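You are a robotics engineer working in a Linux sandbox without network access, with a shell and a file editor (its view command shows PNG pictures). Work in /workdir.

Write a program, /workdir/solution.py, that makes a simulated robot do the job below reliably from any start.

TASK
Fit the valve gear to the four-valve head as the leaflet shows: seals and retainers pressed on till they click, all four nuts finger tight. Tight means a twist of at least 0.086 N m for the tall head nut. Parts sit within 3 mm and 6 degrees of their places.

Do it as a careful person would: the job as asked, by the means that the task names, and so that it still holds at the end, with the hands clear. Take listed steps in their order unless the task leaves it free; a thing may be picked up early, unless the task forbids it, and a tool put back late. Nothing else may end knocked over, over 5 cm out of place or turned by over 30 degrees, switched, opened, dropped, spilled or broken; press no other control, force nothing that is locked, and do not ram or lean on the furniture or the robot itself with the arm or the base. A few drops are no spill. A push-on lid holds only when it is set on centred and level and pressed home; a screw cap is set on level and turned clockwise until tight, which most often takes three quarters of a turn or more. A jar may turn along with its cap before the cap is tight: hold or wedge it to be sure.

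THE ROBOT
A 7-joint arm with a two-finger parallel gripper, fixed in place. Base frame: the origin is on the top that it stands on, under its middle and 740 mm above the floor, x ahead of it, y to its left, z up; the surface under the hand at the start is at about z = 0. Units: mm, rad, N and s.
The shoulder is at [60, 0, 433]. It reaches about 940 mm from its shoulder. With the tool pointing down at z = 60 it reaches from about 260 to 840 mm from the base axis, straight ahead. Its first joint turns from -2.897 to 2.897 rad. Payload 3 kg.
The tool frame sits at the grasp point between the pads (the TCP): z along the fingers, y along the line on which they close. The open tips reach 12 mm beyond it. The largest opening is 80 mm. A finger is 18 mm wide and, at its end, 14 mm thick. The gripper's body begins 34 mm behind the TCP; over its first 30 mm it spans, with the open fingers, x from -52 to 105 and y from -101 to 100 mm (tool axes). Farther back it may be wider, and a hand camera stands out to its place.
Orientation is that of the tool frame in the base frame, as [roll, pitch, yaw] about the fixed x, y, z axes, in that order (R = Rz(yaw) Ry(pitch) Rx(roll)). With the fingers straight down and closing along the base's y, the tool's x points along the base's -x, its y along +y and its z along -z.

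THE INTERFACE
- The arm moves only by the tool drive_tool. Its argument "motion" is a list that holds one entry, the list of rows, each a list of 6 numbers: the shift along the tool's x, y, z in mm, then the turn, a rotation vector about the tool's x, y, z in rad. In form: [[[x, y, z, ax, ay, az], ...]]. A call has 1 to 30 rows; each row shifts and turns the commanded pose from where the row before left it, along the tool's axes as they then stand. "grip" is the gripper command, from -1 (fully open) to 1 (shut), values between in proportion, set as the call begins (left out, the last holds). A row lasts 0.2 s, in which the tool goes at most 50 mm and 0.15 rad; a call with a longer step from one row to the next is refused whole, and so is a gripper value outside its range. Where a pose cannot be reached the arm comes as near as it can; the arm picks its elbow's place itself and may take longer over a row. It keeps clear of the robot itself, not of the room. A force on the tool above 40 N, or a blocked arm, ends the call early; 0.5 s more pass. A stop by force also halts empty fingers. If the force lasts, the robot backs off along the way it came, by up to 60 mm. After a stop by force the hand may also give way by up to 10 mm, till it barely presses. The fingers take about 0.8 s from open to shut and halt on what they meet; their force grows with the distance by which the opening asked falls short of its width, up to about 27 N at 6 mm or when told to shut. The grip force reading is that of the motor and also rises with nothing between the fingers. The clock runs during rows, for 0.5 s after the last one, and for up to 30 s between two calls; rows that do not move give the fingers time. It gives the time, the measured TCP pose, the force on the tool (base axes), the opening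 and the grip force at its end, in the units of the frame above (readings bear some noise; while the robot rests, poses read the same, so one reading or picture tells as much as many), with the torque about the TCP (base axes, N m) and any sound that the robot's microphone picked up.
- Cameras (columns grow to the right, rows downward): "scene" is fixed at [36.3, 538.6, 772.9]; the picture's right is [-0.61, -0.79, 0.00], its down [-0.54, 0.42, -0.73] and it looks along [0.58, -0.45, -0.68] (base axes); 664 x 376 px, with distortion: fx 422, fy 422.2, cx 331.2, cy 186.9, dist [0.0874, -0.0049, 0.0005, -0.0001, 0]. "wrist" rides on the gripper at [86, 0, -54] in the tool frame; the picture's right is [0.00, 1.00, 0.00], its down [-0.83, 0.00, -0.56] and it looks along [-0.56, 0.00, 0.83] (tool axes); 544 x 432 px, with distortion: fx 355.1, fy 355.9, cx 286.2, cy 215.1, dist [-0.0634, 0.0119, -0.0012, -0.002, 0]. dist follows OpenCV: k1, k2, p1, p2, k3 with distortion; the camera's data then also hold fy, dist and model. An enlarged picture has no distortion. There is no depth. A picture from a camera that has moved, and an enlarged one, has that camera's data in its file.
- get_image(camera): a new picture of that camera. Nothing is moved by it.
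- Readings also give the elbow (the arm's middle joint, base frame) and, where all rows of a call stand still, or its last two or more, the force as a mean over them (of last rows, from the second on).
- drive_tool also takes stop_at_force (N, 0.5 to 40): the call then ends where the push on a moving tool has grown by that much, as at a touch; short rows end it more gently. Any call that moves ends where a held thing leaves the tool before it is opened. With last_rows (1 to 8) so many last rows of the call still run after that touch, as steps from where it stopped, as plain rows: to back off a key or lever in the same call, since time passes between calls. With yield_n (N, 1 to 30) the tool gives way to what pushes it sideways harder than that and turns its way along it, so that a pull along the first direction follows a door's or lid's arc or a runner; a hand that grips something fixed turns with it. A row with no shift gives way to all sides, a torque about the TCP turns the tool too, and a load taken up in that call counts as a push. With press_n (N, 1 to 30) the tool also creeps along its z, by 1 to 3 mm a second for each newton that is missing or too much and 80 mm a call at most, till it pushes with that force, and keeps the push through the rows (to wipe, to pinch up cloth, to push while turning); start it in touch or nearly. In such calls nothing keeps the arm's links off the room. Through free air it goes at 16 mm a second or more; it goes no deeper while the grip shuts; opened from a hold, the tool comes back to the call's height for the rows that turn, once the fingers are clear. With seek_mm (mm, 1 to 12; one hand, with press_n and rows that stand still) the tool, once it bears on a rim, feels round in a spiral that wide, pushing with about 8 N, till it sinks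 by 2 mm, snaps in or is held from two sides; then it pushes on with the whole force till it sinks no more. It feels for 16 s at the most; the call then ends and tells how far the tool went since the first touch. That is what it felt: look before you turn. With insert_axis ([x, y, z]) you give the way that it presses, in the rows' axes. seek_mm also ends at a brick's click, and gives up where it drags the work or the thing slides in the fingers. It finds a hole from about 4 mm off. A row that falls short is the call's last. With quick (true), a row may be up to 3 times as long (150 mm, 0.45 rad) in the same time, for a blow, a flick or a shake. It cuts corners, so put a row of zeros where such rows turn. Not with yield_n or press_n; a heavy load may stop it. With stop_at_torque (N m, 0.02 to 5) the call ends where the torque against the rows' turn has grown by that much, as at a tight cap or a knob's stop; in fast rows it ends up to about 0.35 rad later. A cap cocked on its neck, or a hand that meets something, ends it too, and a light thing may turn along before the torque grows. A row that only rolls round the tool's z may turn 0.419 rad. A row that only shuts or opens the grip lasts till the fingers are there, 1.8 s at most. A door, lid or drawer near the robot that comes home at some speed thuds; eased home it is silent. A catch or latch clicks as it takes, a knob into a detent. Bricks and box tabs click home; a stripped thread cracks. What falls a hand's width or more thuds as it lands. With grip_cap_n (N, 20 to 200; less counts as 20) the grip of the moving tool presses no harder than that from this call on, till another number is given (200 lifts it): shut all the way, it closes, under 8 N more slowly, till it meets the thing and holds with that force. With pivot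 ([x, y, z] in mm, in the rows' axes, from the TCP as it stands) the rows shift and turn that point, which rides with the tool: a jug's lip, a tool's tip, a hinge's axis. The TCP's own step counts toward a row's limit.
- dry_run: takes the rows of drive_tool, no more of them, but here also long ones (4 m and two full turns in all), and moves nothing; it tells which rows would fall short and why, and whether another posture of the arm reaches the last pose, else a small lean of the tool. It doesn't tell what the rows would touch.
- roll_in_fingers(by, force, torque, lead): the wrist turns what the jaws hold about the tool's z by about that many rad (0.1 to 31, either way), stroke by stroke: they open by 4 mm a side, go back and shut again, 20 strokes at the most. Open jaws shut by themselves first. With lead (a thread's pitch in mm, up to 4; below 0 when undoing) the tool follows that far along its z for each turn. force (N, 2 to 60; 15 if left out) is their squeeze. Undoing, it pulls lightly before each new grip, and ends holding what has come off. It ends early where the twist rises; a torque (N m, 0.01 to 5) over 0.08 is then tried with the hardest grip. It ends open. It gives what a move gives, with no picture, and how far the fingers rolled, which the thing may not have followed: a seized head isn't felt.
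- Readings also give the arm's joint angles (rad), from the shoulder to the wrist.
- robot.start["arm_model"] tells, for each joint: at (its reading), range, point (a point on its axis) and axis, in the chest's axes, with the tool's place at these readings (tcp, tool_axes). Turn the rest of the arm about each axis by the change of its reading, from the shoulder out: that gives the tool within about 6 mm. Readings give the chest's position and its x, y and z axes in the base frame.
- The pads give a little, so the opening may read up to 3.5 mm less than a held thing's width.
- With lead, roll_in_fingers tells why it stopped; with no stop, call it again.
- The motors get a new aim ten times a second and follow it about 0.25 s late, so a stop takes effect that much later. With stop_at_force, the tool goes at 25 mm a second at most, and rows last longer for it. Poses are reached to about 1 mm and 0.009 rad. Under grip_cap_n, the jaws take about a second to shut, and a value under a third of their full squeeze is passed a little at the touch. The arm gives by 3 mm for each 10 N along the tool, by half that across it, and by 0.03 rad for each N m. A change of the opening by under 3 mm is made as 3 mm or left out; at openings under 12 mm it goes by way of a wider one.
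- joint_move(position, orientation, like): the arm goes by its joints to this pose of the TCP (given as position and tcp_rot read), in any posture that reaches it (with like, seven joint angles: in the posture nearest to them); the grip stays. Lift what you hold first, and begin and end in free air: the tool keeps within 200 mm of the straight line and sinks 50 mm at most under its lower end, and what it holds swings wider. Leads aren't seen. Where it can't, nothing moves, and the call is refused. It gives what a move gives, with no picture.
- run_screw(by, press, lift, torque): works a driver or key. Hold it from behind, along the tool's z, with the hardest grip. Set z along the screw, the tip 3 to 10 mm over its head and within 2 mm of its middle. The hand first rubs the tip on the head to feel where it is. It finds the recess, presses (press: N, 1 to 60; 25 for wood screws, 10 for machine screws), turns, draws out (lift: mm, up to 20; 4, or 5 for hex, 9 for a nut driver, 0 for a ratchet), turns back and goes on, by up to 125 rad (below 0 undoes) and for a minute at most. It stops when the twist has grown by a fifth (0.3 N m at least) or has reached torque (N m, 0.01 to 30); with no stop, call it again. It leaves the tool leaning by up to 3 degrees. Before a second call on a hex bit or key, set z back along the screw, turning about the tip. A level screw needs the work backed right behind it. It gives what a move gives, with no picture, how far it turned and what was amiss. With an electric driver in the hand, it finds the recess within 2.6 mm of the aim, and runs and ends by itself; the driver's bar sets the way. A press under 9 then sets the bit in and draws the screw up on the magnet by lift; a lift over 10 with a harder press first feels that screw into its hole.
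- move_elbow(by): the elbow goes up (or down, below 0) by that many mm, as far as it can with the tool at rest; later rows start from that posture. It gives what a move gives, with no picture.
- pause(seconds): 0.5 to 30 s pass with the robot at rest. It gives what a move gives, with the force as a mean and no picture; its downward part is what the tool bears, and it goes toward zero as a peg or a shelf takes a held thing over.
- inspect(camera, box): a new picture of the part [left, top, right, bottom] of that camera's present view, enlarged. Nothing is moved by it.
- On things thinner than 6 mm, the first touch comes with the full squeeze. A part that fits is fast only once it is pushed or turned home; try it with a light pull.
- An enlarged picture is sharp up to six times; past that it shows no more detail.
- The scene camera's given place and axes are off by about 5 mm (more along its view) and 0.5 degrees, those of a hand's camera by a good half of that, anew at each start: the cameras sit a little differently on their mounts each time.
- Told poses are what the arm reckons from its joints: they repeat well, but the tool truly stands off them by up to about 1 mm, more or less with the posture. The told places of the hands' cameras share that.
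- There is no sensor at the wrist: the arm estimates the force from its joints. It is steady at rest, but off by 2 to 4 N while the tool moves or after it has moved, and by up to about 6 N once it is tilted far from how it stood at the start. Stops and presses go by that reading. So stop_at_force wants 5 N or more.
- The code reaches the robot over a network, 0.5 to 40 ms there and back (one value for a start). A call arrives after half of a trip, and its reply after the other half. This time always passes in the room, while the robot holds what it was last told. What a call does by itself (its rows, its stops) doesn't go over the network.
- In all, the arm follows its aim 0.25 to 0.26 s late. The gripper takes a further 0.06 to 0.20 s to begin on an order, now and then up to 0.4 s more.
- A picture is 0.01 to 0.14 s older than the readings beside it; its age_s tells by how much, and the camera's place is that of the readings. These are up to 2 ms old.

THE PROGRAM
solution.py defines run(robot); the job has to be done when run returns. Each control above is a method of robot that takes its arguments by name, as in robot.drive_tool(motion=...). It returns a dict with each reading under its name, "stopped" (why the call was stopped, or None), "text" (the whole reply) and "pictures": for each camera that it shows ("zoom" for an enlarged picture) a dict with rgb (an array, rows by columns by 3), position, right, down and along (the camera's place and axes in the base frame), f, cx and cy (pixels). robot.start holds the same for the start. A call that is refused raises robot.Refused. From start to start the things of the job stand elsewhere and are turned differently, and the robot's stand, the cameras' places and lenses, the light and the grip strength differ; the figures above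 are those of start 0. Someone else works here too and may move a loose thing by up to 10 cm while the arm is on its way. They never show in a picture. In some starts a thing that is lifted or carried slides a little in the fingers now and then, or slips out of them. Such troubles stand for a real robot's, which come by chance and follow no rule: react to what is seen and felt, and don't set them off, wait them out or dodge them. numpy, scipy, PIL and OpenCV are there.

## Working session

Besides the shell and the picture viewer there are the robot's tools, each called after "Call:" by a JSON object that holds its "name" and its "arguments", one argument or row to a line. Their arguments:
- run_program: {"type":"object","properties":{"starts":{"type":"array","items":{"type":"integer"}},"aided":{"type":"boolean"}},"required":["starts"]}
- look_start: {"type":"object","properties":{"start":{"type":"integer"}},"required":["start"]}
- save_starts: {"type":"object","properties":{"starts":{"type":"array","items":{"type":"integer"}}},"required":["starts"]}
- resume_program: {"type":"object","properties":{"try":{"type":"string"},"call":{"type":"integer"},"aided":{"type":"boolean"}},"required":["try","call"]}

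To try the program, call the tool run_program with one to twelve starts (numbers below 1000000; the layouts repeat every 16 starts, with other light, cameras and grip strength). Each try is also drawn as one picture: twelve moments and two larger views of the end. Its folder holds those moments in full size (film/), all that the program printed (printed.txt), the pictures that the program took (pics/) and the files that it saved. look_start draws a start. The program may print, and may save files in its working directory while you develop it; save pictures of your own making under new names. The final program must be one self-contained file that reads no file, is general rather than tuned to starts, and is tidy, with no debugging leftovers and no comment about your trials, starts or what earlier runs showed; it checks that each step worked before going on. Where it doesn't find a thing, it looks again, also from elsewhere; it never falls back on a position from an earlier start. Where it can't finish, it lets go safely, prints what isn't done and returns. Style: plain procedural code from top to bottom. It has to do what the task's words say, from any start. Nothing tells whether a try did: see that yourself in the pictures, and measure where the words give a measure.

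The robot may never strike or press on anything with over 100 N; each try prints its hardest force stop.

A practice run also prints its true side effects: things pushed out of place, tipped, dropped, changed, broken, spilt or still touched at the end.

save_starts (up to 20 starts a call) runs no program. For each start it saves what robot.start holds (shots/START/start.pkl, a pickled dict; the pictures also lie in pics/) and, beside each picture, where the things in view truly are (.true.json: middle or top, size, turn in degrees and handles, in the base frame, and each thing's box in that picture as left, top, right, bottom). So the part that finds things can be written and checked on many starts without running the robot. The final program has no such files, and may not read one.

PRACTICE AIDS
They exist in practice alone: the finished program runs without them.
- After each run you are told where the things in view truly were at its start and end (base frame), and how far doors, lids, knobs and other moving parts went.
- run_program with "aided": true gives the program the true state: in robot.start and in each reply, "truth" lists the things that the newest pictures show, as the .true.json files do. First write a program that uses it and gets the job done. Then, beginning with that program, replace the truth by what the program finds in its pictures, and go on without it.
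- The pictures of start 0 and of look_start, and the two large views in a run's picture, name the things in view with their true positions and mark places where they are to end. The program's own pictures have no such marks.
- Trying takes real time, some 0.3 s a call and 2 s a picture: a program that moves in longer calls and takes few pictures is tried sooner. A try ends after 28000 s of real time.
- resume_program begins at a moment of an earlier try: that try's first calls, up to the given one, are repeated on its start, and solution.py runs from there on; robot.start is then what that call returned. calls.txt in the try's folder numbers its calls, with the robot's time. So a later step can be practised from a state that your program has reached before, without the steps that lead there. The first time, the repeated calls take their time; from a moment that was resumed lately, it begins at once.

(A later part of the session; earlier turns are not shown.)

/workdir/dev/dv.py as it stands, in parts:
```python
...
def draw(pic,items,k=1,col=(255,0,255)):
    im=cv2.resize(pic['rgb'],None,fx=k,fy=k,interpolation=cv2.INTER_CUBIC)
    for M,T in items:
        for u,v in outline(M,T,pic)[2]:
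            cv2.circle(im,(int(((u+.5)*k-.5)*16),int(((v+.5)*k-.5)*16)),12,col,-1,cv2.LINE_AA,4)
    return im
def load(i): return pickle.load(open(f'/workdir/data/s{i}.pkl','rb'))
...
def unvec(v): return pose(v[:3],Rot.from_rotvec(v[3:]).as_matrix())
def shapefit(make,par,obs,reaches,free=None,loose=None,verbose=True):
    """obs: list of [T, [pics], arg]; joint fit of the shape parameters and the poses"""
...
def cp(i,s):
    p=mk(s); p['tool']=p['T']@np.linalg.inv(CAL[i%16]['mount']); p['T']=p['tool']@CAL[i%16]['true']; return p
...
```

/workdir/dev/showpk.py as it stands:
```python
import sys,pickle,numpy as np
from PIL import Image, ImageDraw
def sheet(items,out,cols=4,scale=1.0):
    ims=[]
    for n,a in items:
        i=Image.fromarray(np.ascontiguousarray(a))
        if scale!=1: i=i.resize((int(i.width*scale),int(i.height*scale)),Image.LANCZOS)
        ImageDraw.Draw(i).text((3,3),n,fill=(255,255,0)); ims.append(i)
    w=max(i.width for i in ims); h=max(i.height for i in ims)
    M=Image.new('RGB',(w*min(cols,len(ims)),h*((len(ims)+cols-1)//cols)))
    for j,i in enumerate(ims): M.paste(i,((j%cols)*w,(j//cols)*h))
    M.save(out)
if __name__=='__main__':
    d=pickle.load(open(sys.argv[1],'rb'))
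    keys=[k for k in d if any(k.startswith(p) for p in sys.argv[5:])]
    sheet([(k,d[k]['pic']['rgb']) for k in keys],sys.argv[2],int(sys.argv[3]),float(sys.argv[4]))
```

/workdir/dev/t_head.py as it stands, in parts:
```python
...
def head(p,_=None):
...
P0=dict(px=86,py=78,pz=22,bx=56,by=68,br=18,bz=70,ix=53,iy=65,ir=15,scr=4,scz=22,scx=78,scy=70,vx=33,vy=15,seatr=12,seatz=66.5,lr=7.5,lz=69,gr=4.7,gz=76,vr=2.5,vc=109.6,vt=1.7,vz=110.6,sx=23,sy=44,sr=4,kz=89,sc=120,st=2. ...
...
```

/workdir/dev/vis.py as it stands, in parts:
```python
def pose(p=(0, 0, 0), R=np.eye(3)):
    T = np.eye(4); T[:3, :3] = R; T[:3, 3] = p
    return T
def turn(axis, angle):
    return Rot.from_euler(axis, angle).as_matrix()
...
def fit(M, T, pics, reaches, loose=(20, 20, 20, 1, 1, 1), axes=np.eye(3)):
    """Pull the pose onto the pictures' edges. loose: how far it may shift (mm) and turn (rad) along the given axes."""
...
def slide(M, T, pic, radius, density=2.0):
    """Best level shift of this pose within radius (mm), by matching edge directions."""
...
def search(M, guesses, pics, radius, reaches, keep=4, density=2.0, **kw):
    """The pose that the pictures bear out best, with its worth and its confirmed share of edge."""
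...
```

```bash
cd /workdir && cat dev/vis.py dev/dv.py dev/meas.py
```

```text
def pose(p=(0, 0, 0), R=np.eye(3)):
    T = np.eye(4); T[:3, :3] = R; T[:3, 3] = p
    return T
def turn(axis, angle):
    return Rot.from_euler(axis, angle).as_matrix()
def apply(T, P):
    return np.asarray(P, float) @ T[:3, :3].T + T[:3, 3]
def unit(v):
    return v / (np.linalg.norm(v, axis=-1, keepdims=True) + 1e-12)

def loft(lo, hi, rims=(1, 1), sides=True, T=np.eye(4)):
    """A convex solid between two like polygons: its edges (ends, face normals, sharp or not) and its face planes."""
    lo, hi = apply(T, lo), apply(T, hi)
    mid = (lo.mean(0) + hi.mean(0)) / 2
    lo2, hi2 = np.roll(lo, -1, 0), np.roll(hi, -1, 0)
    side = unit(np.cross(hi2 - lo, hi - lo2))
    side *= np.sign(np.sum(side * (lo + hi2 - 2 * mid), 1))[:, None]
    up = unit(np.cross(lo - lo.mean(0), lo2 - lo.mean(0)).sum(0))
    up = np.tile(up * np.sign(up @ (hi.mean(0) - mid)), (len(lo), 1))
    before = np.roll(side, 1, 0)
    sharp = np.sum(side * before, 1) < 0.8
    groups = [(lo, lo2, side, -up, sharp | True), (hi, hi2, side, up, sharp | True), (lo, hi, side, before, sharp)]
    edges = [np.c_[g] for g, wanted in zip(groups, (*rims, sides)) if wanted]
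    normals = np.r_[side, -up[:1], up[:1]]
    return np.concatenate(edges + [np.zeros((0, 13))]), np.c_[normals, np.sum(normals * np.r_[lo, lo[:1], hi[:1]], 1)]
def circle(r, z, at=(0, 0), n=32):
    a = np.arange(n) * 2 * np.pi / n
    return np.c_[at[0] + r * np.cos(a), at[1] + r * np.sin(a), np.full(n, float(z))]
def cone(r0, z0, r1, z1, at=(0, 0), n=32, **kw):
    return loft(circle(r0, z0, at, n), circle(r1, z1, at, n), **kw)
def prism(outline, z0, z1, **kw):
    return loft(*(np.c_[outline, np.full(len(outline), float(z))] for z in (z0, z1)), **kw)
def block(x0, x1, y0, y1, z0, z1, **kw):
    return prism([(x0, y0), (x1, y0), (x1, y1), (x0, y1)], z0, z1, **kw)
def line(points, facing, closed=False, T=np.eye(4)):
    """A drawn edge on a face, such as a hole's rim."""
    P = apply(T, points)
    a, b = (P, np.roll(P, -1, 0)) if closed else (P[:-1], P[1:])
    n = np.tile(T[:3, :3] @ facing, (len(a), 1))
    return np.c_[a, b, n, n, np.ones(len(a))], None
def ring(r, z, facing=1, at=(0, 0), **kw):
    return line(circle(r, z, at), (0, 0, facing), True, **kw)
def model(pieces, step=1.0):
    E = np.concatenate([e for e, _ in pieces])
    length = np.linalg.norm(E[:, 3:6] - E[:, :3], axis=1)
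    count = np.maximum(1, np.floor(length / step + 0.4321)).astype(int)
    i = np.repeat(np.arange(len(E)), count)
    t = (np.concatenate([np.arange(c) for c in count]) + 0.5) / count[i]
    E, span = E[i], (E[:, 3:6] - E[:, :3])[i]
    return dict(P=E[:, :3] + span * t[:, None], D=span / count[i, None], N1=E[:, 6:9], N2=E[:, 9:12], sharp=E[:, 12] > 0,
                solids=[s for _, s in pieces if s is not None])
def hidden(P, eye, solids, slack=0.12):
    out = np.zeros(len(P), bool)
    for s in solids:
        a, b = P @ s[:, :3].T - s[:, 3] + slack, s[:, :3] @ eye - s[:, 3] + slack
        t = a / (a - b + 1e-12)
        first, last = np.where(a > b, t, 0).max(1), np.where(a < b, t, 1).min(1)
        out |= np.maximum(first, 0) < np.minimum(last, 1)
    return out
def project(pic, P):
    c = (np.atleast_2d(P) - pic['T'][:3, 3]) @ pic['T'][:3, :3]
    return c[:, :2] / np.maximum(c[:, 2:], 1) * pic['f'] + pic['c'], c[:, 2]
def sight(pic, uv):
    return unit(np.c_[(np.atleast_2d(uv) - pic['c']) / pic['f'], np.ones(np.size(uv) // 2)] @ pic['T'][:3, :3].T)
def outline(M, T, pic, index=None):
    """The model's edge points that this picture shows: index, place, pixel, normal, length in mm and pixels per mm."""
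    if index is None:
        eye = apply(np.linalg.inv(T), pic['T'][:3, 3])
        d = eye - M['P']
        f1, f2 = np.sum(M['N1'] * d, 1) > 0, np.sum(M['N2'] * d, 1) > 0
        index = np.flatnonzero(np.where(M['sharp'], f1 | f2, f1 != f2))
        uv, z = project(pic, apply(T, M['P'][index]))
        index = index[np.all((uv > 3) & (uv < np.array(pic['rgb'].shape[1::-1]) - 4), 1) & (z > 20)]
        index = index[~hidden(M['P'][index], eye, M['solids'])]
        index = index[~hidden(apply(T, M['P'][index]), pic['T'][:3, 3], pic['screens'])]
    X = apply(T, M['P'][index])
    uv, z = project(pic, X)
    t = project(pic, X + M['D'][index] @ T[:3, :3].T * 0.01)[0] - uv
    scale = pic['f'] / np.maximum(z, 1)
    return index, X, uv, unit(t[:, ::-1] * (1, -1)), np.linalg.norm(t, axis=1) * 100 / scale, scale
def smooth(pic, sigma):
    key = ('smooth', round(sigma * 2) / 2)
    if key not in pic:
        pic[key] = cv2.GaussianBlur(np.log(pic['rgb'].astype(np.float32) + 25), (0, 0), max(key[1], 0.7))
    return pic[key]
def sample(im, uv):
    uv = uv.astype(np.float32)
    return cv2.remap(im, uv[..., 0], uv[..., 1], cv2.INTER_LINEAR, borderMode=cv2.BORDER_REPLICATE)
def snap(pic, uv, n, reach):
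    """Offset along each normal to the likeliest edge within reach (pixels), and how clear that edge is."""
    step = max(reach / 7, 0.5)
    k = np.arange(-12, 13) * step
    side = n[:, None, ::-1] * (1, -1) * max(step, 1.0)
    grid = uv[:, None] + n[:, None] * k[:, None]
    key = ('level', round(step * 0.8))
    if key not in pic:
        pic[key] = cv2.GaussianBlur(pic['rgb'].astype(np.float32), (0, 0), max(key[1], 0.7))
    a, b, c = (sample(pic[key], grid + side * s) for s in (-1, 0, 1))
    m = (a + b + c) / 3
    across = np.linalg.norm(m[:, 2:] - m[:, :-2], axis=2)
    along = np.linalg.norm(a - c, axis=2)[:, 1:-1] * min(step, 1.0)
    g = np.maximum(across - along, 0) / (m[:, 1:-1].mean(2) + 25) / min(step, 1.0)
    peak = (across[:, 1:-1] >= across[:, 2:]) & (across[:, 1:-1] >= across[:, :-2])
    clear = g[:, 1:-1] ** 2 / (g[:, 1:-1] ** 2 + 0.07 ** 2)
    j = (peak * clear * (g[:, 1:-1] + 1e-6) ** 0.25 * np.exp(-(k[2:-2] / reach) ** 2)).argmax(1)
    r = np.arange(len(j))
    l, o, h = across[r, j], across[r, j + 1], across[r, j + 2]
    return k[j + 2] + step * np.clip(0.5 * (l - h) / (l - 2 * o + h - 1e-9), -0.5, 0.5), (clear * peak)[r, j]
def fit(M, T, pics, reaches, loose=(20, 20, 20, 1, 1, 1), axes=np.eye(3)):
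    """Pull the pose onto the pictures' edges. loose: how far it may shift (mm) and turn (rad) along the given axes."""
    T, total = T.copy(), np.zeros(6)
    prior = 1 / np.array(loose, float) ** 2
    for reach in reaches:
        J, e, w, tol = [], [], [], []
        for pic in pics:
            _, X, uv, n, length, scale = outline(M, T, pic)
            if len(X) < 5:
                continue
            span = max(reach * np.median(scale), 1.5)
            off, clear = snap(pic, uv, n, span)
            g = np.c_[n, -np.sum(n * (uv - pic['c']), 1) / pic['f']] @ pic['T'][:3, :3].T
            J.append(np.c_[g @ axes, np.cross(X - T[:3, 3], g) @ axes])
            e.append(off / scale); tol.append(0.45 * span / scale)
            w.append(clear * length / (0.2 ** 2 + (1.5 / scale) ** 2 + (0.5 * reach) ** 2))
        if not J:
            break
        J, e, w, tol = map(np.concatenate, (J, e, w, tol))
        d = np.zeros(6)
        for soft in (2, 1.4, 1, 1):
            ww = w / (1 + ((e - J @ d) / tol / soft) ** 2) ** 2
            d = np.linalg.solve(J.T * ww @ J + np.diag(prior), J.T * ww @ e - prior * total)
        total += d
        T = pose(T[:3, 3] + axes @ d[:3], Rot.from_rotvec(axes @ d[3:]).as_matrix() @ T[:3, :3])
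    return T
def agreement(M, T, pics, tol=0.25):
    """Length of model edge (mm) that the pictures confirm, and the length that they should show."""
    found = total = 0.0
    for pic in pics:
        _, X, uv, n, length, scale = outline(M, T, pic)
        if len(X) >= 5:
            span = max(tol * np.median(scale), 1.0)
            off, clear = snap(pic, uv, n, span * 1.5)
            found += np.sum(length * clear * np.exp(-0.5 * (off / span) ** 2))
            total += length.sum()
    return found, total + 1e-6
def grain(pic, shrink):
    """Edge directions (doubled angle) of the picture, shrunk by that factor."""
    key = ('grain', round(shrink, 2))
    if key not in pic:
        im = cv2.resize(pic['rgb'].astype(np.float32), None, fx=1 / key[1], fy=1 / key[1], interpolation=cv2.INTER_AREA)
        im = cv2.GaussianBlur(np.log(im + 25), (0, 0), 0.7)
        gx, gy = cv2.Sobel(im, -1, 1, 0, scale=0.25), cv2.Sobel(im, -1, 0, 1, scale=0.25)
        xx, yy, xy = (gx * gx).sum(2), (gy * gy).sum(2), (gx * gy).sum(2)
        pic[key] = np.dstack([xx - yy, 2 * xy]) / (xx + yy + 0.12 ** 2)[..., None]
    return pic[key], key[1]
def slide(M, T, pic, radius, density=2.0):
    """Best level shift of this pose within radius (mm), by matching edge directions."""
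    _, X, uv, n, length, scale = outline(M, T, pic)
    if len(X) < 10:
        return -1e9, T
    G, k = grain(pic, max(1.0, round(np.median(scale) / density * 2) / 2))
    q = (uv + 0.5) / k - 0.5
    r = int(radius * np.median(scale) / k) + 1
    lo = np.floor(q.min(0)).astype(int)
    size = np.ceil(q.max(0)).astype(int) - lo + 2
    stamp = np.zeros((size[1], size[0], 2), np.float32)
    i = np.round(q - lo).astype(int)
    np.add.at(stamp, (i[:, 1], i[:, 0]), np.c_[n[:, 0] ** 2 - n[:, 1] ** 2, 2 * n[:, 0] * n[:, 1]] * length[:, None])
    area = cv2.warpAffine(G, np.float32([[1, 0, r - lo[0]], [0, 1, r - lo[1]]]), tuple(map(int, size + 2 * r)), flags=cv2.INTER_NEAREST)
    _, best, _, at = cv2.minMaxLoc(cv2.matchTemplate(area, stamp, cv2.TM_CCORR))
    d = sight(pic, project(pic, T[:3, 3])[0] + (np.array(at) - r) * k)[0]
    eye = pic['T'][:3, 3]
    return best - 0.25 * length.sum(), pose(eye + d * (T[2, 3] - eye[2]) / d[2], T[:3, :3])
def search(M, guesses, pics, radius, reaches, keep=4, density=2.0, **kw):
    """The pose that the pictures bear out best, with its worth and its confirmed share of edge."""
    ranked = sorted((slide(M, T, pics[0], radius, density) for T in guesses), key=lambda c: -c[0])
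    out = []
    for _, T in ranked[:keep]:
        T = fit(M, T, pics, reaches, **kw)
        found, total = agreement(M, T, pics, reaches[-1])
        out.append((found - 0.4 * total, found / total, T))
    return max(out, key=lambda c: c[0])
import sys; sys.path.insert(0,'/workdir/dev')
from meas import *
from showpk import sheet
exec(open('/workdir/dev/vis.py').read())
def mk(s, fix=np.eye(4)):
    """fix: tool-frame correction of the camera"""
    p=s['pic']; tool=pose(s['r']['position'],rot(s['r']))
    T=pose(p['position'],Rot.from_matrix(np.c_[p['right'],p['down'],p['along']]).as_matrix())
    rgb=p['rgb']
    if 'dist' in p:
        K=np.array([[p['f'],0,p['cx']],[0,p['fy'],p['cy']],[0,0,1]]); K2=K.copy(); K2[1,1]=p['f']
        rgb=cv2.undistort(rgb,K,np.array(p['dist']),None,K2)
    return dict(rgb=rgb,f=p['f'],c=np.array([p['cx'],p['cy']]),T=tool@fix@np.linalg.inv(tool)@T,tool=tool,gap=s['r']['finger_gap'],screens=[])
def draw(pic,items,k=1,col=(255,0,255)):
    im=cv2.resize(pic['rgb'],None,fx=k,fy=k,interpolation=cv2.INTER_CUBIC)
    for M,T in items:
        for u,v in outline(M,T,pic)[2]:
            cv2.circle(im,(int(((u+.5)*k-.5)*16),int(((v+.5)*k-.5)*16)),12,col,-1,cv2.LINE_AA,4)
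    return im
def load(i): return pickle.load(open(f'/workdir/data/s{i}.pkl','rb'))
def vec(T): return np.r_[T[:3,3],Rot.from_matrix(T[:3,:3]).as_rotvec()]
def unvec(v): return pose(v[:3],Rot.from_rotvec(v[3:]).as_matrix())
def shapefit(make,par,obs,reaches,free=None,loose=None,verbose=True):
    """obs: list of [T, [pics], arg]; joint fit of the shape parameters and the poses"""
    names=list(free or par)
    for reach in reaches:
        H=np.eye(len(names))*0.3; b=np.zeros(len(names)); back=[]; cache={}
        for o in obs:
            T,pics,arg=o
            Js,Jp,e,w=[],[],[],[]
            for pic in pics:
                a=arg(pic) if callable(arg) else arg
                if a not in cache:
                    M=make(par,a); Ms=[make({**par,n:par[n]+1e-5},a)['P'] for n in names]
                    cache[a]=M,[(m-M['P'])/1e-5 if m.shape==M['P'].shape else 0*M['P'] for m in Ms]
                M,dP=cache[a]
                i,X,uv,n,length,scale=outline(M,T,pic)
                if len(i)<5: continue
                span=max(reach*np.median(scale),1.5); off,clear=snap(pic,uv,n,span)
                g=np.c_[n,-np.sum(n*(uv-pic['c']),1)/pic['f']]@pic['T'][:3,:3].T
                Jp.append(np.c_[g,np.cross(X-T[:3,3],g)]); gl=g@T[:3,:3]
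                Js.append(np.stack([np.sum(gl*d[i],1) for d in dP],1)); e.append(off/scale)
                w.append(clear*length/(1+(off/span/0.7)**2)**2*25)
            Js,Jp,e,w=map(np.concatenate,(Js,Jp,e,w))
            A=np.linalg.inv(Jp.T*w@Jp+np.diag(1/np.array(loose or (5,5,5,.1,.1,.1))**2)); B=Jp.T*w@Js; c=Jp.T*w@e
            H+=Js.T*w@Js-B.T@A@B; b+=Js.T*w@e-B.T@A@c; back.append((A,B,c))
        d=np.linalg.solve(H,b)
        for n,v in zip(names,d): par[n]+=v
        for o,(A,B,c) in zip(obs,back):
            x=A@(c-B@d); o[0]=pose(o[0][:3,3]+x[:3],Rot.from_rotvec(x[3:]).as_matrix()@o[0][:3,:3])
    sd=np.sqrt(np.diag(np.linalg.inv(H)))
    if verbose: print(' '.join('%s=%.2f(%.2f)'%(n,par[n],s) for n,s in zip(names,sd)))
    return par
np.set_printoptions(precision=3,suppress=True,linewidth=160)
def intool(pic): return {**pic,'T':np.linalg.inv(pic['tool'])@pic['T']}
import os
CAL=pickle.load(open('/workdir/data/cal.pkl','rb'))
def cp(i,s):
    p=mk(s); p['tool']=p['T']@np.linalg.inv(CAL[i%16]['mount']); p['T']=p['tool']@CAL[i%16]['true']; return p
def big(pic,out,k=2,grid=True):
    im=cv2.resize(pic['rgb'],None,fx=k,fy=k,interpolation=cv2.INTER_CUBIC); return im
import pickle,numpy as np,sys
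sys.path.insert(0,'/workdir/dev')
from base import *
np.set_printoptions(precision=2,suppress=True,linewidth=160)
def ray(pic,u,v):
    x=(u-pic['cx'])/pic['f']; y=(v-pic['cy'])/pic.get('fy',pic['f'])
    if 'dist' in pic:
        x,y=cv2.undistortPoints(np.array([[[x,y]]],float),np.eye(3),np.array(pic['dist']))[0,0]
    d=pic['right']*x+pic['down']*y+pic['along']; return np.array(pic['position']),d/np.linalg.norm(d)
def toolray(s,u,v):
    o,d=ray(s['pic'],u,v); R=rot(s['r']); return R.T@(o-s['r']['position']),R.T@d
def hit(od,ax,val):
    o,d=od; return o+d*(val-o[ax])/d[ax]
def tri(rays):
    A=sum(np.eye(3)-np.outer(d,d) for o,d in rays); b=sum((np.eye(3)-np.outer(d,d))@o for o,d in rays)
    P=np.linalg.solve(A,b); return P,[round(float(np.linalg.norm(np.cross(P-o,d))),2) for o,d in rays]
```

```bash
cd /workdir && cat dev/t_fing.py dev/t_fing2.py dev/t_head.py dev/showpk.py dev/mont.py; tail -70 solution.py
```

```text
from dv import *
def pads(p,gap):
    out=[]
    for s in (-1,1):
        T=np.diag([1.,s,1,1]); T[1,3]=s*gap/2
        X=8.65; Z=-5.4
        out+= [line([(p['x'],p['i']+0.5,Z),(p['x'],p['o']-0.5,Z)],(1,0,-1),T=T),
               line([(p['x'],p['o'],Z+0.7),(p['x'],p['o2'],8)],(1,0,0),T=T),
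               line([(p['x'],p['i'],Z),(p['gw'],p['i'],Z),(0,p['gd'],Z),(-p['gw'],p['i'],Z),(-p['x'],p['i'],Z),(-p['x'],p['o']-1.5,Z)],(0,0,-1),T=T),
               line([(p['x'],p['i'],Z),(p['x'],p['i'],p['gz']-p['gw']),(p['x'],p['gd'],p['gz']),(p['x'],p['i'],p['gz']+p['gw']),(p['x'],p['i'],8)],(1,0,0),T=T),
               line([(p['tx'],p['i']+1,p['tz']),(p['tx'],p['o']-1,p['tz'])],(1,0,1),T=T),
               line([(p['x'],p['f'],Z+1.5),(p['x'],p['f2'],8)],(1,0,0),T=T),
               ]
    return model(out,0.5)
if __name__=='__main__':
    p=dict(x=8.65,i=0.,o=9.2,o2=9.2,gw=2.3,gd=1.45,gz=3.3,tx=7.3,tz=10.5,f=14.3,f2=14.3)
    d=pickle.load(open('/workdir/runs/006_start0/survey.pkl','rb'))
    pics=[intool(mk(d[k])) for k in d if k[:2] in('gl','gr')]
    T=pose((-4.85,-5.28,1.85))
    obs=[[T,pics,lambda pic:pic['gap']]]
    shapefit(pads,p,obs,[0.8,0.5,0.3,0.3,0.2,0.2,.15,.15],free=[k for k in p if k!='tx'])
    print(vec(obs[0][0]),[vec(q['T']) for q in pics[::2]])
    sheet([('',draw(pic,[(pads(p,pic['gap']),obs[0][0])],1.5)) for pic in (pics[0],pics[1])],'/tmp/m.png',2)
from dv import *
from t_fing import pads
p=dict(x=8.77,i=-0.03,o=9.42,o2=9.47,gw=2.22,gd=1.55,gz=3.37,tx=7.3,tz=10.96,f=14.34,f2=14.18)
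cal={}
for i in range(16):
    d=load(i)
    pics=[intool(mk(d[k])) for k in('fl','fr')]
    M=pads(p,80)
    s,f,T=search(M,[pose((0,0,z)) for z in np.arange(-9,10,1.5)],pics,12,[1.5,1,0.7,0.4,0.25,0.15,0.15],keep=13,density=4,loose=(5,5,5,.02,.02,.02))
    print(i,vec(T),round(f,2))
    cal[i]=dict(mount=pics[0]['T'],true=np.linalg.inv(T)@pics[0]['T'])
pickle.dump(cal,open('../data/cal.pkl','wb'))
from dv import *
def rounded(a,b,r):
    t=np.linspace(0,np.pi/2,7)
    return np.concatenate([np.c_[sx*(a-r)+r*np.cos(t+k*np.pi/2),sy*(b-r)+r*np.sin(t+k*np.pi/2)] for k,(sx,sy) in enumerate([(1,1),(-1,1),(-1,-1),(1,-1)])])
def head(p,_=None):
    o=[block(-p['px'],p['px'],-p['py'],p['py'],12,p['pz'],rims=(0,1),sides=False),
       prism(rounded(p['bx'],p['by'],p['br']),22,66,rims=(0,0),sides=False),
       line(np.c_[rounded(p['bx'],p['by'],p['br']),np.full(28,p['bz'])],(0,0,1),True),
       line(np.c_[rounded(p['ix'],p['iy'],p['ir']),np.full(28,p['bz'])],(0,0,1),True)]
    for sx in(-1,1):
        o.append(cone(15,50,15,70,rims=(0,0),sides=False,T=pose((0,0,44),turn('y',sx*np.pi/2))))
        for sy in(-1,1):
            o.append(ring(p['scr'],p['scz'],at=(sx*p['scx'],sy*p['scy'])))
            a=(sx*p['vx'],sy*p['vy'])
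            o+=[ring(p['seatr'],p['seatz'],at=a),cone(p['lr'],67,p['lr'],p['lz'],a,rims=(0,1)),cone(p['gr'],p['lz'],p['gr'],p['gz'],a,rims=(0,1)),
                cone(p['vr'],p['gz'],p['vr'],p['vc'],a,rims=(0,0)),cone(p['vr'],p['vc'],p['vt'],p['vz'],a,rims=(0,1))]
            a=(sx*p['sx'],sy*p['sy'])
            o+=[cone(p['sr'],p['kz'],p['sr'],p['sc'],a,rims=(sx!=sy,0)),cone(p['sr'],p['sc'],p['st'],p['sz'],a,rims=(0,1)),
                block(sx*p['kx0'],sx*p['kx'],sy*p['ky0'],sy*p['ky'],66,p['kz'],rims=(0,1),sides=False)]
            if sx==sy: o.append(ring(p['cb'],p['kz'],at=a))
        o.append(block(-13,13,sx*36,sx*52,66,77,rims=(0,0),sides=False))
    return model(o,1.0)
P0=dict(px=86,py=78,pz=22,bx=56,by=68,br=18,bz=70,ix=53,iy=65,ir=15,scr=4,scz=22,scx=78,scy=70,vx=33,vy=15,seatr=12,seatz=66.5,lr=7.5,lz=69,gr=4.7,gz=76,vr=2.5,vc=109.6,vt=1.7,vz=110.6,sx=23,sy=44,sr=4,kz=89,sc=120,st=2.9,sz=121.5,kx0=13,kx=32,ky0=36,ky=52,cb=6.3)
if __name__=='__main__':
    p=dict(P0); M=head(p); obs=[]; ims=[]; info=[]
    for i in range(16):
        d=load(i); x,y,a=d['board']
        pics=[cp(i,d[k]) for k in d if k.startswith('head')]
        s,f,T=search(M,[pose((x,y,0),turn('z',a+b)) for b in(-.04,0,.04)],pics,25,[2,1.5,1,0.6],keep=1,density=1)
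        print(i,vec(T),round(f,2))
        for q in pics:
            obs.append([fit(M,T,[q],[1,.6,.4,.3]),[q],0]); info.append(i)
    shapefit(head,p,obs,[0.7,0.5,.4,.3,.25],free=[k for k in p if k not in('sy','kz')])
    M=head(p)
    pickle.dump((p,[(i,o[0],o[1][0]['T'],o[1][0]['tool']) for i,o in zip(info,obs)]),open('../data/head.pkl','wb'))
    sheet([('',draw(o[1][0],[(M,o[0])],1.8)) for o in obs[10:12]],'/tmp/m.png',2)
import sys,pickle,numpy as np
from PIL import Image, ImageDraw
def sheet(items,out,cols=4,scale=1.0):
    ims=[]
    for n,a in items:
        i=Image.fromarray(np.ascontiguousarray(a))
        if scale!=1: i=i.resize((int(i.width*scale),int(i.height*scale)),Image.LANCZOS)
        ImageDraw.Draw(i).text((3,3),n,fill=(255,255,0)); ims.append(i)
    w=max(i.width for i in ims); h=max(i.height for i in ims)
    M=Image.new('RGB',(w*min(cols,len(ims)),h*((len(ims)+cols-1)//cols)))
    for j,i in enumerate(ims): M.paste(i,((j%cols)*w,(j//cols)*h))
    M.save(out)
if __name__=='__main__':
    d=pickle.load(open(sys.argv[1],'rb'))
    keys=[k for k in d if any(k.startswith(p) for p in sys.argv[5:])]
    sheet([(k,d[k]['pic']['rgb']) for k in keys],sys.argv[2],int(sys.argv[3]),float(sys.argv[4]))
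import sys
from PIL import Image, ImageDraw
def mont(files, out, cols=3, scale=1.0, label=True):
    ims=[Image.open(f).convert('RGB') for f in files]
    ims=[i.resize((int(i.width*scale),int(i.height*scale)),Image.LANCZOS) for i in ims]
    w=max(i.width for i in ims); h=max(i.height for i in ims)
    M=Image.new('RGB',(w*min(cols,len(ims)),h*((len(ims)+cols-1)//cols)))
    for j,i in enumerate(ims):
        if label: ImageDraw.Draw(i).text((3,3),files[j].split('/')[-1],fill=(255,255,0))
        M.paste(i,((j%cols)*w,(j//cols)*h))
    M.save(out)
if __name__=='__main__':
    mont(sys.argv[4:],sys.argv[1],int(sys.argv[2]),float(sys.argv[3]))
    ok = (a > 0.6 * np.linalg.norm(d, axis=1)) & (uv[:, 0] > 0) & (uv[:, 0] < w - 1) & (uv[:, 1] > 0) & (uv[:, 1] < h - 1)
    return cv2.remap(pic['rgb'], uv[:, 0].reshape(X.shape), uv[:, 1].reshape(X.shape), cv2.INTER_LINEAR), ok.reshape(X.shape)
def find_board(pics):
    xs, ys = np.arange(-200, 1100, 5.), np.arange(-1000, 1000, 5.)
    wood = np.zeros((len(ys), len(xs)), np.float32); red = wood.copy(); n = wood + 1e-3
    for pic in pics:
        im, ok = rectify(pic, xs, ys, 14)
        r, g, b = np.log(cv2.GaussianBlur(im, (3, 3), 0).astype(np.float32) + 8).transpose(2, 0, 1)
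        y = g - b - np.median((g - b)[ok]); c = r - g - np.median((r - g)[ok])
        wood += ok * np.where((y > 0.14) & (c > 0.03) & (c < 0.35), 1, -0.5)
        red += ok * ((c > 0.25) & (y < 0.14)); n += ok
    wood /= n; red /= n
    X, Y = np.meshgrid(np.arange(-90, 91) * 5., np.arange(-90, 91) * 5.)
    best = (-1e9,)
    for a in np.radians(np.arange(0, 180, 2.5)):
        u, v = np.abs(X * np.cos(a) + Y * np.sin(a)), np.abs(Y * np.cos(a) - X * np.sin(a))
        plate = (u < 90) & (v < 90)
        k = np.where((u < 355) & (v < 143), 1., 0) - 1.0 * ((u < 385) & (v < 173)) * ((u > 360) | (v > 148))
        s = cv2.filter2D(wood, -1, (k * ~plate).astype(np.float32), borderType=cv2.BORDER_CONSTANT) + 3 * cv2.filter2D(red, -1, plate.astype(np.float32), borderType=cv2.BORDER_CONSTANT)
        i, j = np.unravel_index(s.argmax(), s.shape)
        if s[i, j] > best[0]: best = (float(s[i, j]), xs[j], ys[i], a)
    return best
def run(robot):
    note(robot.start); set_arm(robot.start)
    out={}; truth={}
    def shot(name,r):
        out[name]=dict(pic=list(r['pictures'].values())[0],r=brief(S['r']))
        for t in r.get('truth',[]) if isinstance(r.get('truth',[]),list) else r['truth']['things']:
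            truth[(t['name'],tuple(t['centre']))]=t
    def look(c,yaws,tilts,dists,zmin=185):
        C=[(y,t,d) for d in dists for t in tilts for y in yaws]
        PR=[view_pose(c,*k) for k in C]
        Q,ok=ik(np.array([p for p,R in PR]),np.array([R for p,R in PR]))
        for (p,R),o,q in zip(PR,ok,Q):
            if o and p[2]>zmin and abs(q[2])<0.5 and np.hypot(p[0]-60,p[1])>270:
                try: jmove(robot,p,R); return True
                except robot.Refused as e: print('refused',e)
        print('no view',c); return False
    s,x,y,a=find_board([robot.start['pictures']['scene']])
    H=np.array([x,y,12.]); e=np.array([np.cos(a),np.sin(a),0])
    out['board']=(x,y,a)
    for i,o in enumerate((-250,0,250)):
        c=H+e*o; rad=np.arctan2(c[1],c[0]-60)
        ys=sorted([a+k*np.pi/2 for k in range(4)],key=lambda v:-np.cos(v-rad))
        if look(c,ys[:1],[0.595,0.45,0.3,0.15,0.75,0.9],[450,480]) or look(c,ys,[0.595,0.45,0.3,0.15,0.75],[450,480]):
            shot('sv%d'%i,robot.get_image(camera='wrist'))
            for j,(u,v) in enumerate([(136,108),(408,108),(136,270),(408,270)]): shot('sv%d_%d'%(i,j),zoom(robot,u,v,1.9))
    rad=np.arctan2(y,x-60)
    ys=sorted([a+k*np.pi/2 for k in range(4)],key=lambda v:-np.cos(v-rad))
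    for i,(yaw,t) in enumerate([(ys[0],0.595),(ys[0],0),(ys[1],0),(ys[2],0),(ys[3],0)]):
        if look([x,y,75],[yaw],[t],[240]):
            shot('head%d'%i,zoom(robot,286,215,1.5))
    for o in (-230,230):
        c=H+e*o
        if np.hypot(c[0]-60,c[1])>480:
            look(H+e*o*0.6,[a if o>0 else a+np.pi],[0.595],[300])
            shot('fl',zoom(robot,286-3.8*44,372,3.6)); shot('fr',zoom(robot,286+3.8*44,372,3.6)); break
    T=list(truth.values())
    T.sort(key=lambda t:np.dot(t['centre'],e))
    for i,t in enumerate(T):
        c=np.array(t['centre']); rad=np.arctan2(c[1],c[0]-60); big=max(t['size'])>50
        if max(t['size'])>120: continue
        if look(c,rad+np.array([0,0.5,-0.5,1,-1,1.6,-1.6,2.3,-2.3]),[0,-0.2,0.3,0.6],[280,320]):
            shot('p%d'%i,zoom(robot,286,215,2.4 if big else 6)); out['p%d'%i]['truth']=t
            j=(i+1)%len(T); u,v=proj(robot.start['pictures']['wrist']|{k:out['p%d'%i]['pic'][k] for k in('position','right','down','along')},np.array(T[j]['centre']))[0]
            if 30<u<514 and 30<v<310:
                shot('q%d'%j,zoom(robot,u,v,2.4 if max(T[j]['size'])>50 else 6)); out['q%d'%j]['truth']=T[j]
    out['truth']=list(truth.values()); out['start']=robot.start
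    print(len(truth),[t['name'] for t in truth.values() if max(t['size'])>120])
    keep('survey',out)
```

View /workdir/start0/pics/000_scene.png

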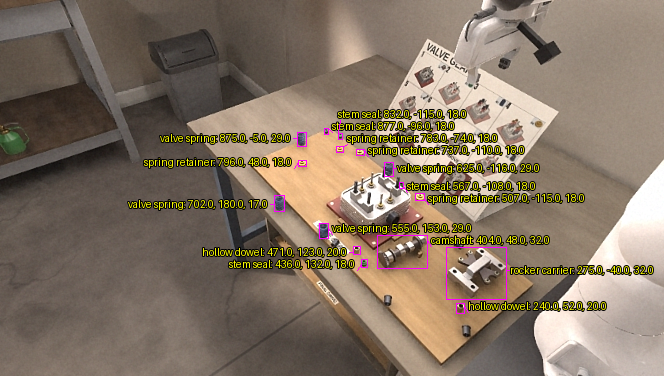

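```bash
cd /workdir/dev && cat > t_head2.py <<'E'
from t_head import *
import time
p=dict(P0); p.update(px=86.4,pz=22.3,scz=22.5,bx=56,by=68,br=17.5,bz=70.5,ix=52.4,iy=64.4,ir=13,seatr=12.2,seatz=66.7,lr=7.9,gr=5,vr=2.45,vc=109.1,vz=110.1,sr=3.85,sc=119.6,st=2.8,sz=121.1,cb=6.16)
M=head(p); obs=[]; info=[]
for i in range(16):
    d=load(i); x,y,a=d['board']
    pics=[cp(i,d[k]) for k in d if k.startswith('head')]
    t0=time.time()
    res=[]
    for q in pics:
        s,f,T=search(M,[pose((x,y,0),turn('z',a+b)) for b in(-.04,0,.04)],[q],30,[2,1.5,1,0.6,.4,.3],keep=2,density=1.5,loose=(20,20,2,.01,.01,.1))
        res.append((f,T))
    print(i,np.round([x,y,np.degrees(a)],1),' | '.join('%.1f %.1f %.1f %.1f f%.2f'%(*T[:3,3],np.degrees(np.arctan2(T[1,0],T[0,0])),f) for f,T in res),round(time.time()-t0,1))
E
python3 t_head2.py
```

```text
0 [545.  25.   0.] 539.2 4.3 -1.5 0.1 f0.40 | 536.2 5.7 0.1 0.0 f0.33 | 540.2 9.9 0.9 -0.2 f0.77 | 539.1 10.0 0.8 -0.1 f0.75 | 539.1 6.9 0.6 -0.3 f0.36 3.3
1 [445. 315.   0.] 439.9 310.0 1.0 -0.0 f0.82 | 435.9 309.9 0.1 -0.0 f0.50 | 440.7 310.1 0.7 -0.1 f0.82 | 440.8 311.3 0.4 -0.1 f0.77 2.6
2 [535. 210.   0.] 539.9 209.4 0.7 -0.2 f0.82 | 539.8 209.5 0.8 -0.3 f0.80 | 540.3 210.3 1.1 -0.3 f0.76 | 539.4 210.4 0.6 -0.3 f0.77 | 540.1 210.5 0.6 0.0 f0.76 3.1
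3 [455. 270.   0.] 439.4 255.8 1.6 -0.7 f0.33 | 439.8 259.6 0.5 -0.2 f0.73 | 439.0 260.3 -0.6 -0.2 f0.33 | 441.9 260.4 0.8 -0.1 f0.71 2.6
4 [ 275. -435.   90.] 255.9 -438.8 0.1 90.1 f0.47 | 256.6 -438.7 -0.2 90.2 f0.34 | 259.8 -439.7 -0.1 89.8 f0.74 | 260.8 -439.3 0.0 89.9 f0.71 | 257.6 -440.2 -0.2 89.8 f0.34 3.3
5 [490. 225.   0.] 489.8 205.9 0.7 -0.2 f0.43 | 489.3 206.8 1.2 0.4 f0.33 | 490.5 209.6 0.9 -0.3 f0.71 | 489.8 210.4 0.8 -0.2 f0.68 | 490.5 207.8 1.2 -0.9 f0.33 3.3
6 [ 495. -115.  135.] 495.1 -127.7 1.1 134.9 f0.80 | 494.7 -127.4 1.1 134.8 f0.71 | 494.7 -129.7 3.1 135.1 f0.38 | 496.2 -127.0 0.6 134.9 f0.76 2.6
7 [ 220. -440.   90.] 209.5 -438.8 1.0 89.9 f0.75 | 207.9 -438.7 -0.8 92.7 f0.37 | 209.0 -440.2 0.6 89.8 f0.72 | 211.0 -439.7 0.4 89.9 f0.70 | 207.8 -440.2 -1.7 87.4 f0.35 3.1
8 [485. 270.   0.] 489.9 259.5 0.8 -0.1 f0.80 | 489.3 258.2 0.0 3.2 f0.37 | 491.8 260.1 0.1 2.8 f0.34 | 493.9 256.5 -0.1 -0.2 f0.32 2.5
9 [ 510. -120.  135.] 491.0 -130.7 0.8 134.9 f0.47 | 489.6 -126.7 0.5 135.2 f0.35 | 494.5 -128.1 1.7 134.5 f0.42 | 493.8 -129.6 1.5 134.4 f0.39 2.5
10 [540. 165.  45.] 547.1 178.6 1.1 44.9 f0.37 | 543.6 175.0 1.2 44.7 f0.73 | 544.3 178.7 1.1 44.8 f0.33 | 547.0 178.5 -0.7 47.5 f0.33 | 547.9 181.5 0.3 44.7 f0.47 3.1
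11 [ 470. -230.  135.] 457.4 -234.4 -1.7 135.0 f0.39 | 457.6 -234.2 0.1 138.1 f0.36 | 460.5 -234.4 1.9 135.0 f0.74 | 461.4 -233.1 1.7 135.0 f0.70 | 462.1 -234.2 1.9 135.0 f0.72 3.2
12 [ 465. -145.  135.] 456.6 -166.2 2.3 135.0 f0.39 | 454.6 -162.6 2.8 135.3 f0.38 | 460.3 -162.6 0.9 134.8 f0.77 | 458.9 -161.7 0.7 134.8 f0.77 | 460.1 -166.5 0.8 134.6 f0.36 3.2
13 [480. 210.   0.] 489.3 209.6 1.1 -0.1 f0.79 | 489.5 209.3 0.7 -0.1 f0.73 | 491.6 204.9 4.3 0.1 f0.40 | 489.7 210.6 0.9 -0.1 f0.72 | 491.4 210.0 0.7 -0.1 f0.74 3.0
14 [445. 225.   0.] 439.9 204.9 0.8 -0.0 f0.46 | 435.5 206.2 0.8 0.4 f0.31 | 440.4 209.3 1.8 -2.2 f0.38 | 441.3 208.5 1.5 -0.8 f0.35 2.3
15 [495. 270.   0.] 489.8 256.3 1.6 -0.0 f0.47 | 486.5 256.4 1.1 0.1 f0.34 | 490.7 259.8 1.3 -0.1 f0.78 | 489.9 260.8 1.5 -0.0 f0.75 | 490.6 259.1 -0.1 -3.0 f0.40 2.9
```

```bash
cd /workdir/dev && python3 - <<'E'
s=open('vis.py').read()
s=s.replace("""    for _, T in ranked[:keep]:
        T = fit(M, T, pics, reaches, **kw)""","""    for _, T in ranked[:keep]:
        T = fit(M, slide(M, T, pics[0], radius / 2, density)[1], pics, reaches, **kw)""")
open('vis.py','w').write(s)
E
python3 t_head2.py
```

```text
0 [545.  25.   0.] 539.8 9.1 0.6 -0.1 f0.79 | 539.5 9.3 0.7 -0.1 f0.73 | 540.2 9.9 0.9 -0.2 f0.77 | 539.1 10.0 0.8 -0.1 f0.75 | 539.6 10.3 0.9 -0.1 f0.70 3.2
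1 [445. 315.   0.] 439.9 310.0 1.0 -0.0 f0.82 | 439.8 309.7 0.2 -0.1 f0.80 | 440.7 310.1 0.7 -0.1 f0.82 | 440.8 311.3 0.4 -0.1 f0.77 2.6
2 [535. 210.   0.] 539.8 209.4 0.7 -0.2 f0.82 | 539.8 209.5 0.8 -0.3 f0.80 | 540.3 210.3 1.1 -0.3 f0.76 | 539.4 210.4 0.6 -0.3 f0.77 | 540.1 210.5 0.6 0.0 f0.76 3.3
3 [455. 270.   0.] 440.3 259.7 0.9 -0.1 f0.76 | 439.8 259.6 0.4 -0.1 f0.73 | 440.9 259.4 0.7 -0.2 f0.76 | 441.9 260.4 0.8 -0.1 f0.71 2.5
4 [ 275. -435.   90.] 260.0 -438.8 0.5 90.1 f0.75 | 260.0 -438.3 0.1 90.0 f0.74 | 259.8 -439.7 -0.1 89.8 f0.74 | 260.8 -439.3 0.0 89.9 f0.71 | 260.9 -440.4 -0.4 90.0 f0.74 3.1
5 [490. 225.   0.] 489.8 209.6 1.1 -0.1 f0.70 | 489.8 209.3 0.8 -0.3 f0.73 | 490.5 209.6 0.9 -0.3 f0.71 | 489.8 210.4 0.8 -0.2 f0.68 | 490.6 210.4 0.8 -0.3 f0.70 3.1
6 [ 495. -115.  135.] 495.1 -127.7 1.1 134.9 f0.80 | 494.7 -127.4 1.1 134.9 f0.71 | 495.5 -127.9 1.0 134.8 f0.78 | 496.2 -127.0 0.6 134.9 f0.76 2.4
7 [ 220. -440.   90.] 209.5 -438.9 1.0 89.9 f0.75 | 209.6 -439.0 0.2 89.8 f0.73 | 209.0 -440.3 0.6 89.8 f0.72 | 211.0 -439.7 0.4 89.9 f0.70 | 210.1 -441.2 0.3 89.8 f0.70 3.1
8 [485. 270.   0.] 489.9 259.5 0.8 -0.1 f0.81 | 489.8 259.9 0.8 -0.1 f0.71 | 489.9 259.8 0.7 -0.1 f0.74 | 490.4 260.1 0.4 -0.1 f0.72 2.4
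9 [ 510. -120.  135.] 494.3 -127.4 0.8 134.9 f0.78 | 494.1 -127.8 0.6 134.8 f0.78 | 495.4 -127.7 0.7 134.7 f0.80 | 495.4 -126.8 0.9 134.8 f0.74 2.4
10 [540. 165.  45.] 544.7 175.8 1.4 44.9 f0.75 | 543.5 175.0 1.2 44.7 f0.73 | 543.5 177.4 0.5 44.8 f0.73 | 546.3 176.5 0.3 44.8 f0.72 | 545.3 178.6 0.4 44.8 f0.73 3.1
11 [ 470. -230.  135.] 460.4 -233.2 2.3 135.0 f0.74 | 460.4 -233.4 1.7 135.0 f0.76 | 460.5 -234.4 1.9 135.0 f0.74 | 461.4 -233.1 1.7 135.0 f0.70 | 462.1 -234.2 1.9 135.0 f0.72 3.2
12 [ 465. -145.  135.] 459.7 -162.7 1.0 134.9 f0.81 | 458.6 -163.0 0.6 134.9 f0.74 | 460.3 -162.6 1.0 134.8 f0.77 | 458.9 -161.7 0.7 134.8 f0.77 | 459.9 -161.5 1.1 134.8 f0.74 3.2
13 [480. 210.   0.] 489.3 209.6 1.1 -0.1 f0.79 | 489.5 209.3 0.7 -0.1 f0.73 | 490.5 208.8 0.7 -0.2 f0.72 | 489.7 210.5 0.9 -0.1 f0.72 | 491.4 210.0 0.7 -0.1 f0.74 3.4
14 [445. 225.   0.] 440.0 209.6 1.4 -0.1 f0.78 | 439.6 209.1 0.5 -0.2 f0.77 | 441.4 210.0 1.1 -0.2 f0.77 | 440.8 211.3 1.0 -0.1 f0.69 2.7
15 [495. 270.   0.] 489.9 259.5 1.7 -0.0 f0.77 | 490.2 259.8 1.3 -0.1 f0.79 | 490.7 259.8 1.3 -0.1 f0.78 | 489.9 260.8 1.5 -0.0 f0.75 | 491.5 260.6 1.8 -0.1 f0.75 3.3
```

```bash
cd /workdir/dev && cat > t_head3.py <<'E'
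from t_head import *
from scipy.optimize import least_squares
p=dict(P0); p.update(px=86.4,pz=22.3,scz=22.5,bx=56,by=68,br=17.5,bz=70.5,ix=52.4,iy=64.4,ir=13,seatr=12.2,seatz=66.7,lr=7.9,gr=5,vr=2.45,vc=109.1,vz=110.1,sr=3.85,sc=119.6,st=2.8,sz=121.1,cb=6.16)
M=head(p); obs=[]; info=[]
for i in range(16):
    d=load(i); x,y,a=d['board']
    pics=[cp(i,d[k]) for k in d if k.startswith('head')]
    s,f,T=search(M,[pose((x,y,0),turn('z',a+b)) for b in(-.04,0,.04)],pics[:1],30,[2,1.5,1,0.6,.4,.3],keep=2,density=1.5,loose=(20,20,2,.01,.01,.1))
    for q in pics:
        s,f,T2=search(M,[T],[q],6,[1,.6,.4,.3,.3],keep=1,density=2)
        obs.append([T2,[q],0]); info.append(i)
shapefit(head,p,obs,[0.5,.4,.3,.25,.2],free=[k for k in p if k not in('sy','kz')])
pickle.dump((p,[(i,o[0],o[1][0]['T'],o[1][0]['tool']) for i,o in zip(info,obs)]),open('../data/head.pkl','wb'))
M=head(p)
sheet([('',draw(o[1][0],[(M,o[0])],1.6)) for o in obs[9:11]],'/tmp/m.png',2)
E
python3 t_head3.py
cat > t_he.py <<'E'
from dv import *
from scipy.optimize import least_squares
p,L=pickle.load(open('../data/head.pkl','rb'))
mid=pose((0,0,85))
def res(x,per=None,show=False):
    G=unvec(np.r_[x[:3],x[3:6]/300]); out=[]
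    for i in range(16):
        Gi=G if per is None else G@unvec(np.r_[0,0,0,x[6+3*i:9+3*i]/300])
        V=[]
        for j,T,C,tool in L:
            if j!=i: continue
            H=tool@Gi@np.linalg.inv(tool)@T@mid
            V.append(H)
        m=np.mean([H[:3,3] for H in V],0); R0=Rot.from_matrix([H[:3,:3] for H in V]).mean()
        yaw=R0.as_euler('zyx')[0]; R0=Rot.from_euler('z',yaw)
        for H in V:
            r=np.r_[H[:3,3]-[m[0],m[1],85+x[-1]],(Rot.from_matrix(H[:3,:3])*R0.inv()).as_rotvec()*200]; out.append(r)
        if per is not None: pass
    out=np.array(out)
    if show: print(out.std(0), np.abs(out).max(0))
    return np.r_[out.ravel(),x[6:-1]*0.3]
res(np.zeros(7),show=True)
r=least_squares(res,np.zeros(7)); print(r.x); res(r.x,show=True)
r=least_squares(res,np.zeros(7+48),args=(1,)); print(r.x[:6],r.x[-1],r.x[6:-1].reshape(-1,3).std(0)/300); res(r.x,1,show=True)
E
python3 t_he.py
```

```text
px=86.85(0.01) py=78.91(0.01) pz=21.47(0.01) bx=55.97(0.00) by=67.94(0.00) br=15.93(0.01) bz=70.65(0.01) ix=52.16(0.00) iy=64.17(0.00) ir=12.53(0.01) scr=4.17(0.00) scz=21.36(0.02) scx=77.99(0.01) scy=69.99(0.01) vx=33.00(0.00) vy=15.00(0.00) seatr=12.47(0.00) seatz=66.01(0.01) lr=8.00(0.00) lz=69.02(0.01) gr=5.02(0.00) gz=75.97(0.01) vr=2.44(0.00) vc=108.94(0.07) vt=1.65(0.01) vz=110.00(0.01) sx=23.00(0.00) sr=3.74(0.00) sc=119.55(0.04) st=2.77(0.00) sz=120.96(0.01) kx0=13.13(0.00) kx=32.05(0.01) ky0=35.92(0.00) ky=52.09(0.01) cb=6.11(0.00)
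[0.457 0.475 0.447 0.468 0.412 0.207] [1.246 1.382 2.149 1.412 1.306 0.858]
[-0.219  0.161  0.233 -0.313 -0.373 -0.758  0.7  ]
[0.261 0.286 0.44  0.388 0.313 0.173] [0.698 0.721 1.27  1.086 1.278 0.898]
[-0.219  0.165  0.241 -0.327 -0.36  -0.744] 0.694649910199163 [0.001 0.001 0.001]
[0.157 0.153 0.428 0.315 0.247 0.168] [0.382 0.588 1.272 1.188 1.109 0.888]
```

View /tmp/m.png

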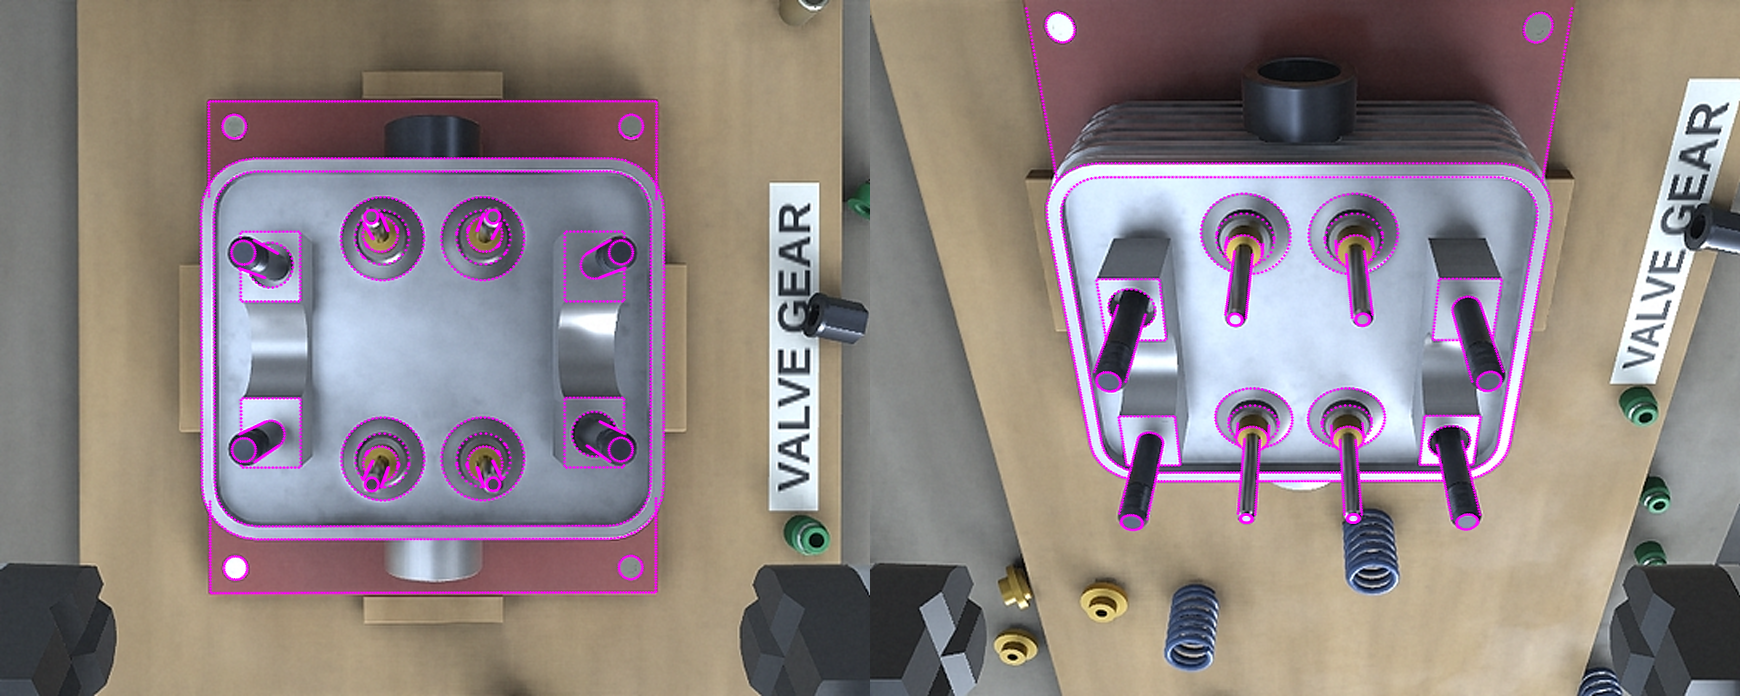

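```bash
cd /workdir/dev
python3 - <<'E'
from dv import *
d=pickle.load(open('/workdir/runs/005_start0/survey.pkl','rb'))
print(list(d))
E
```

```text
['hand_side', 'fing_side', 'hand_front', 'fing_front', 'g-1.0', 'g-0.5', 'g-0.7', 'g1.0', 'spring0', 'spring1', 'seal0', 'seal1', 'ret0', 'ret1', 'dowel0', 'dowel1', 'nut0', 'nut1', 'nut20', 'nut21', 'cam0', 'cam1', 'cam2', 'cam3', 'car0', 'car1', 'car2', 'car3', 'car4']
```

```bash
cd /workdir/dev && python3 showpk.py ../runs/005_start0/survey.pkl /tmp/m.png 4 0.8 spring seal ret dowel nut && python3 showpk.py ../runs/005_start0/survey.pkl /tmp/m2.png 3 1.0 cam car
```

```text
(no output)
```

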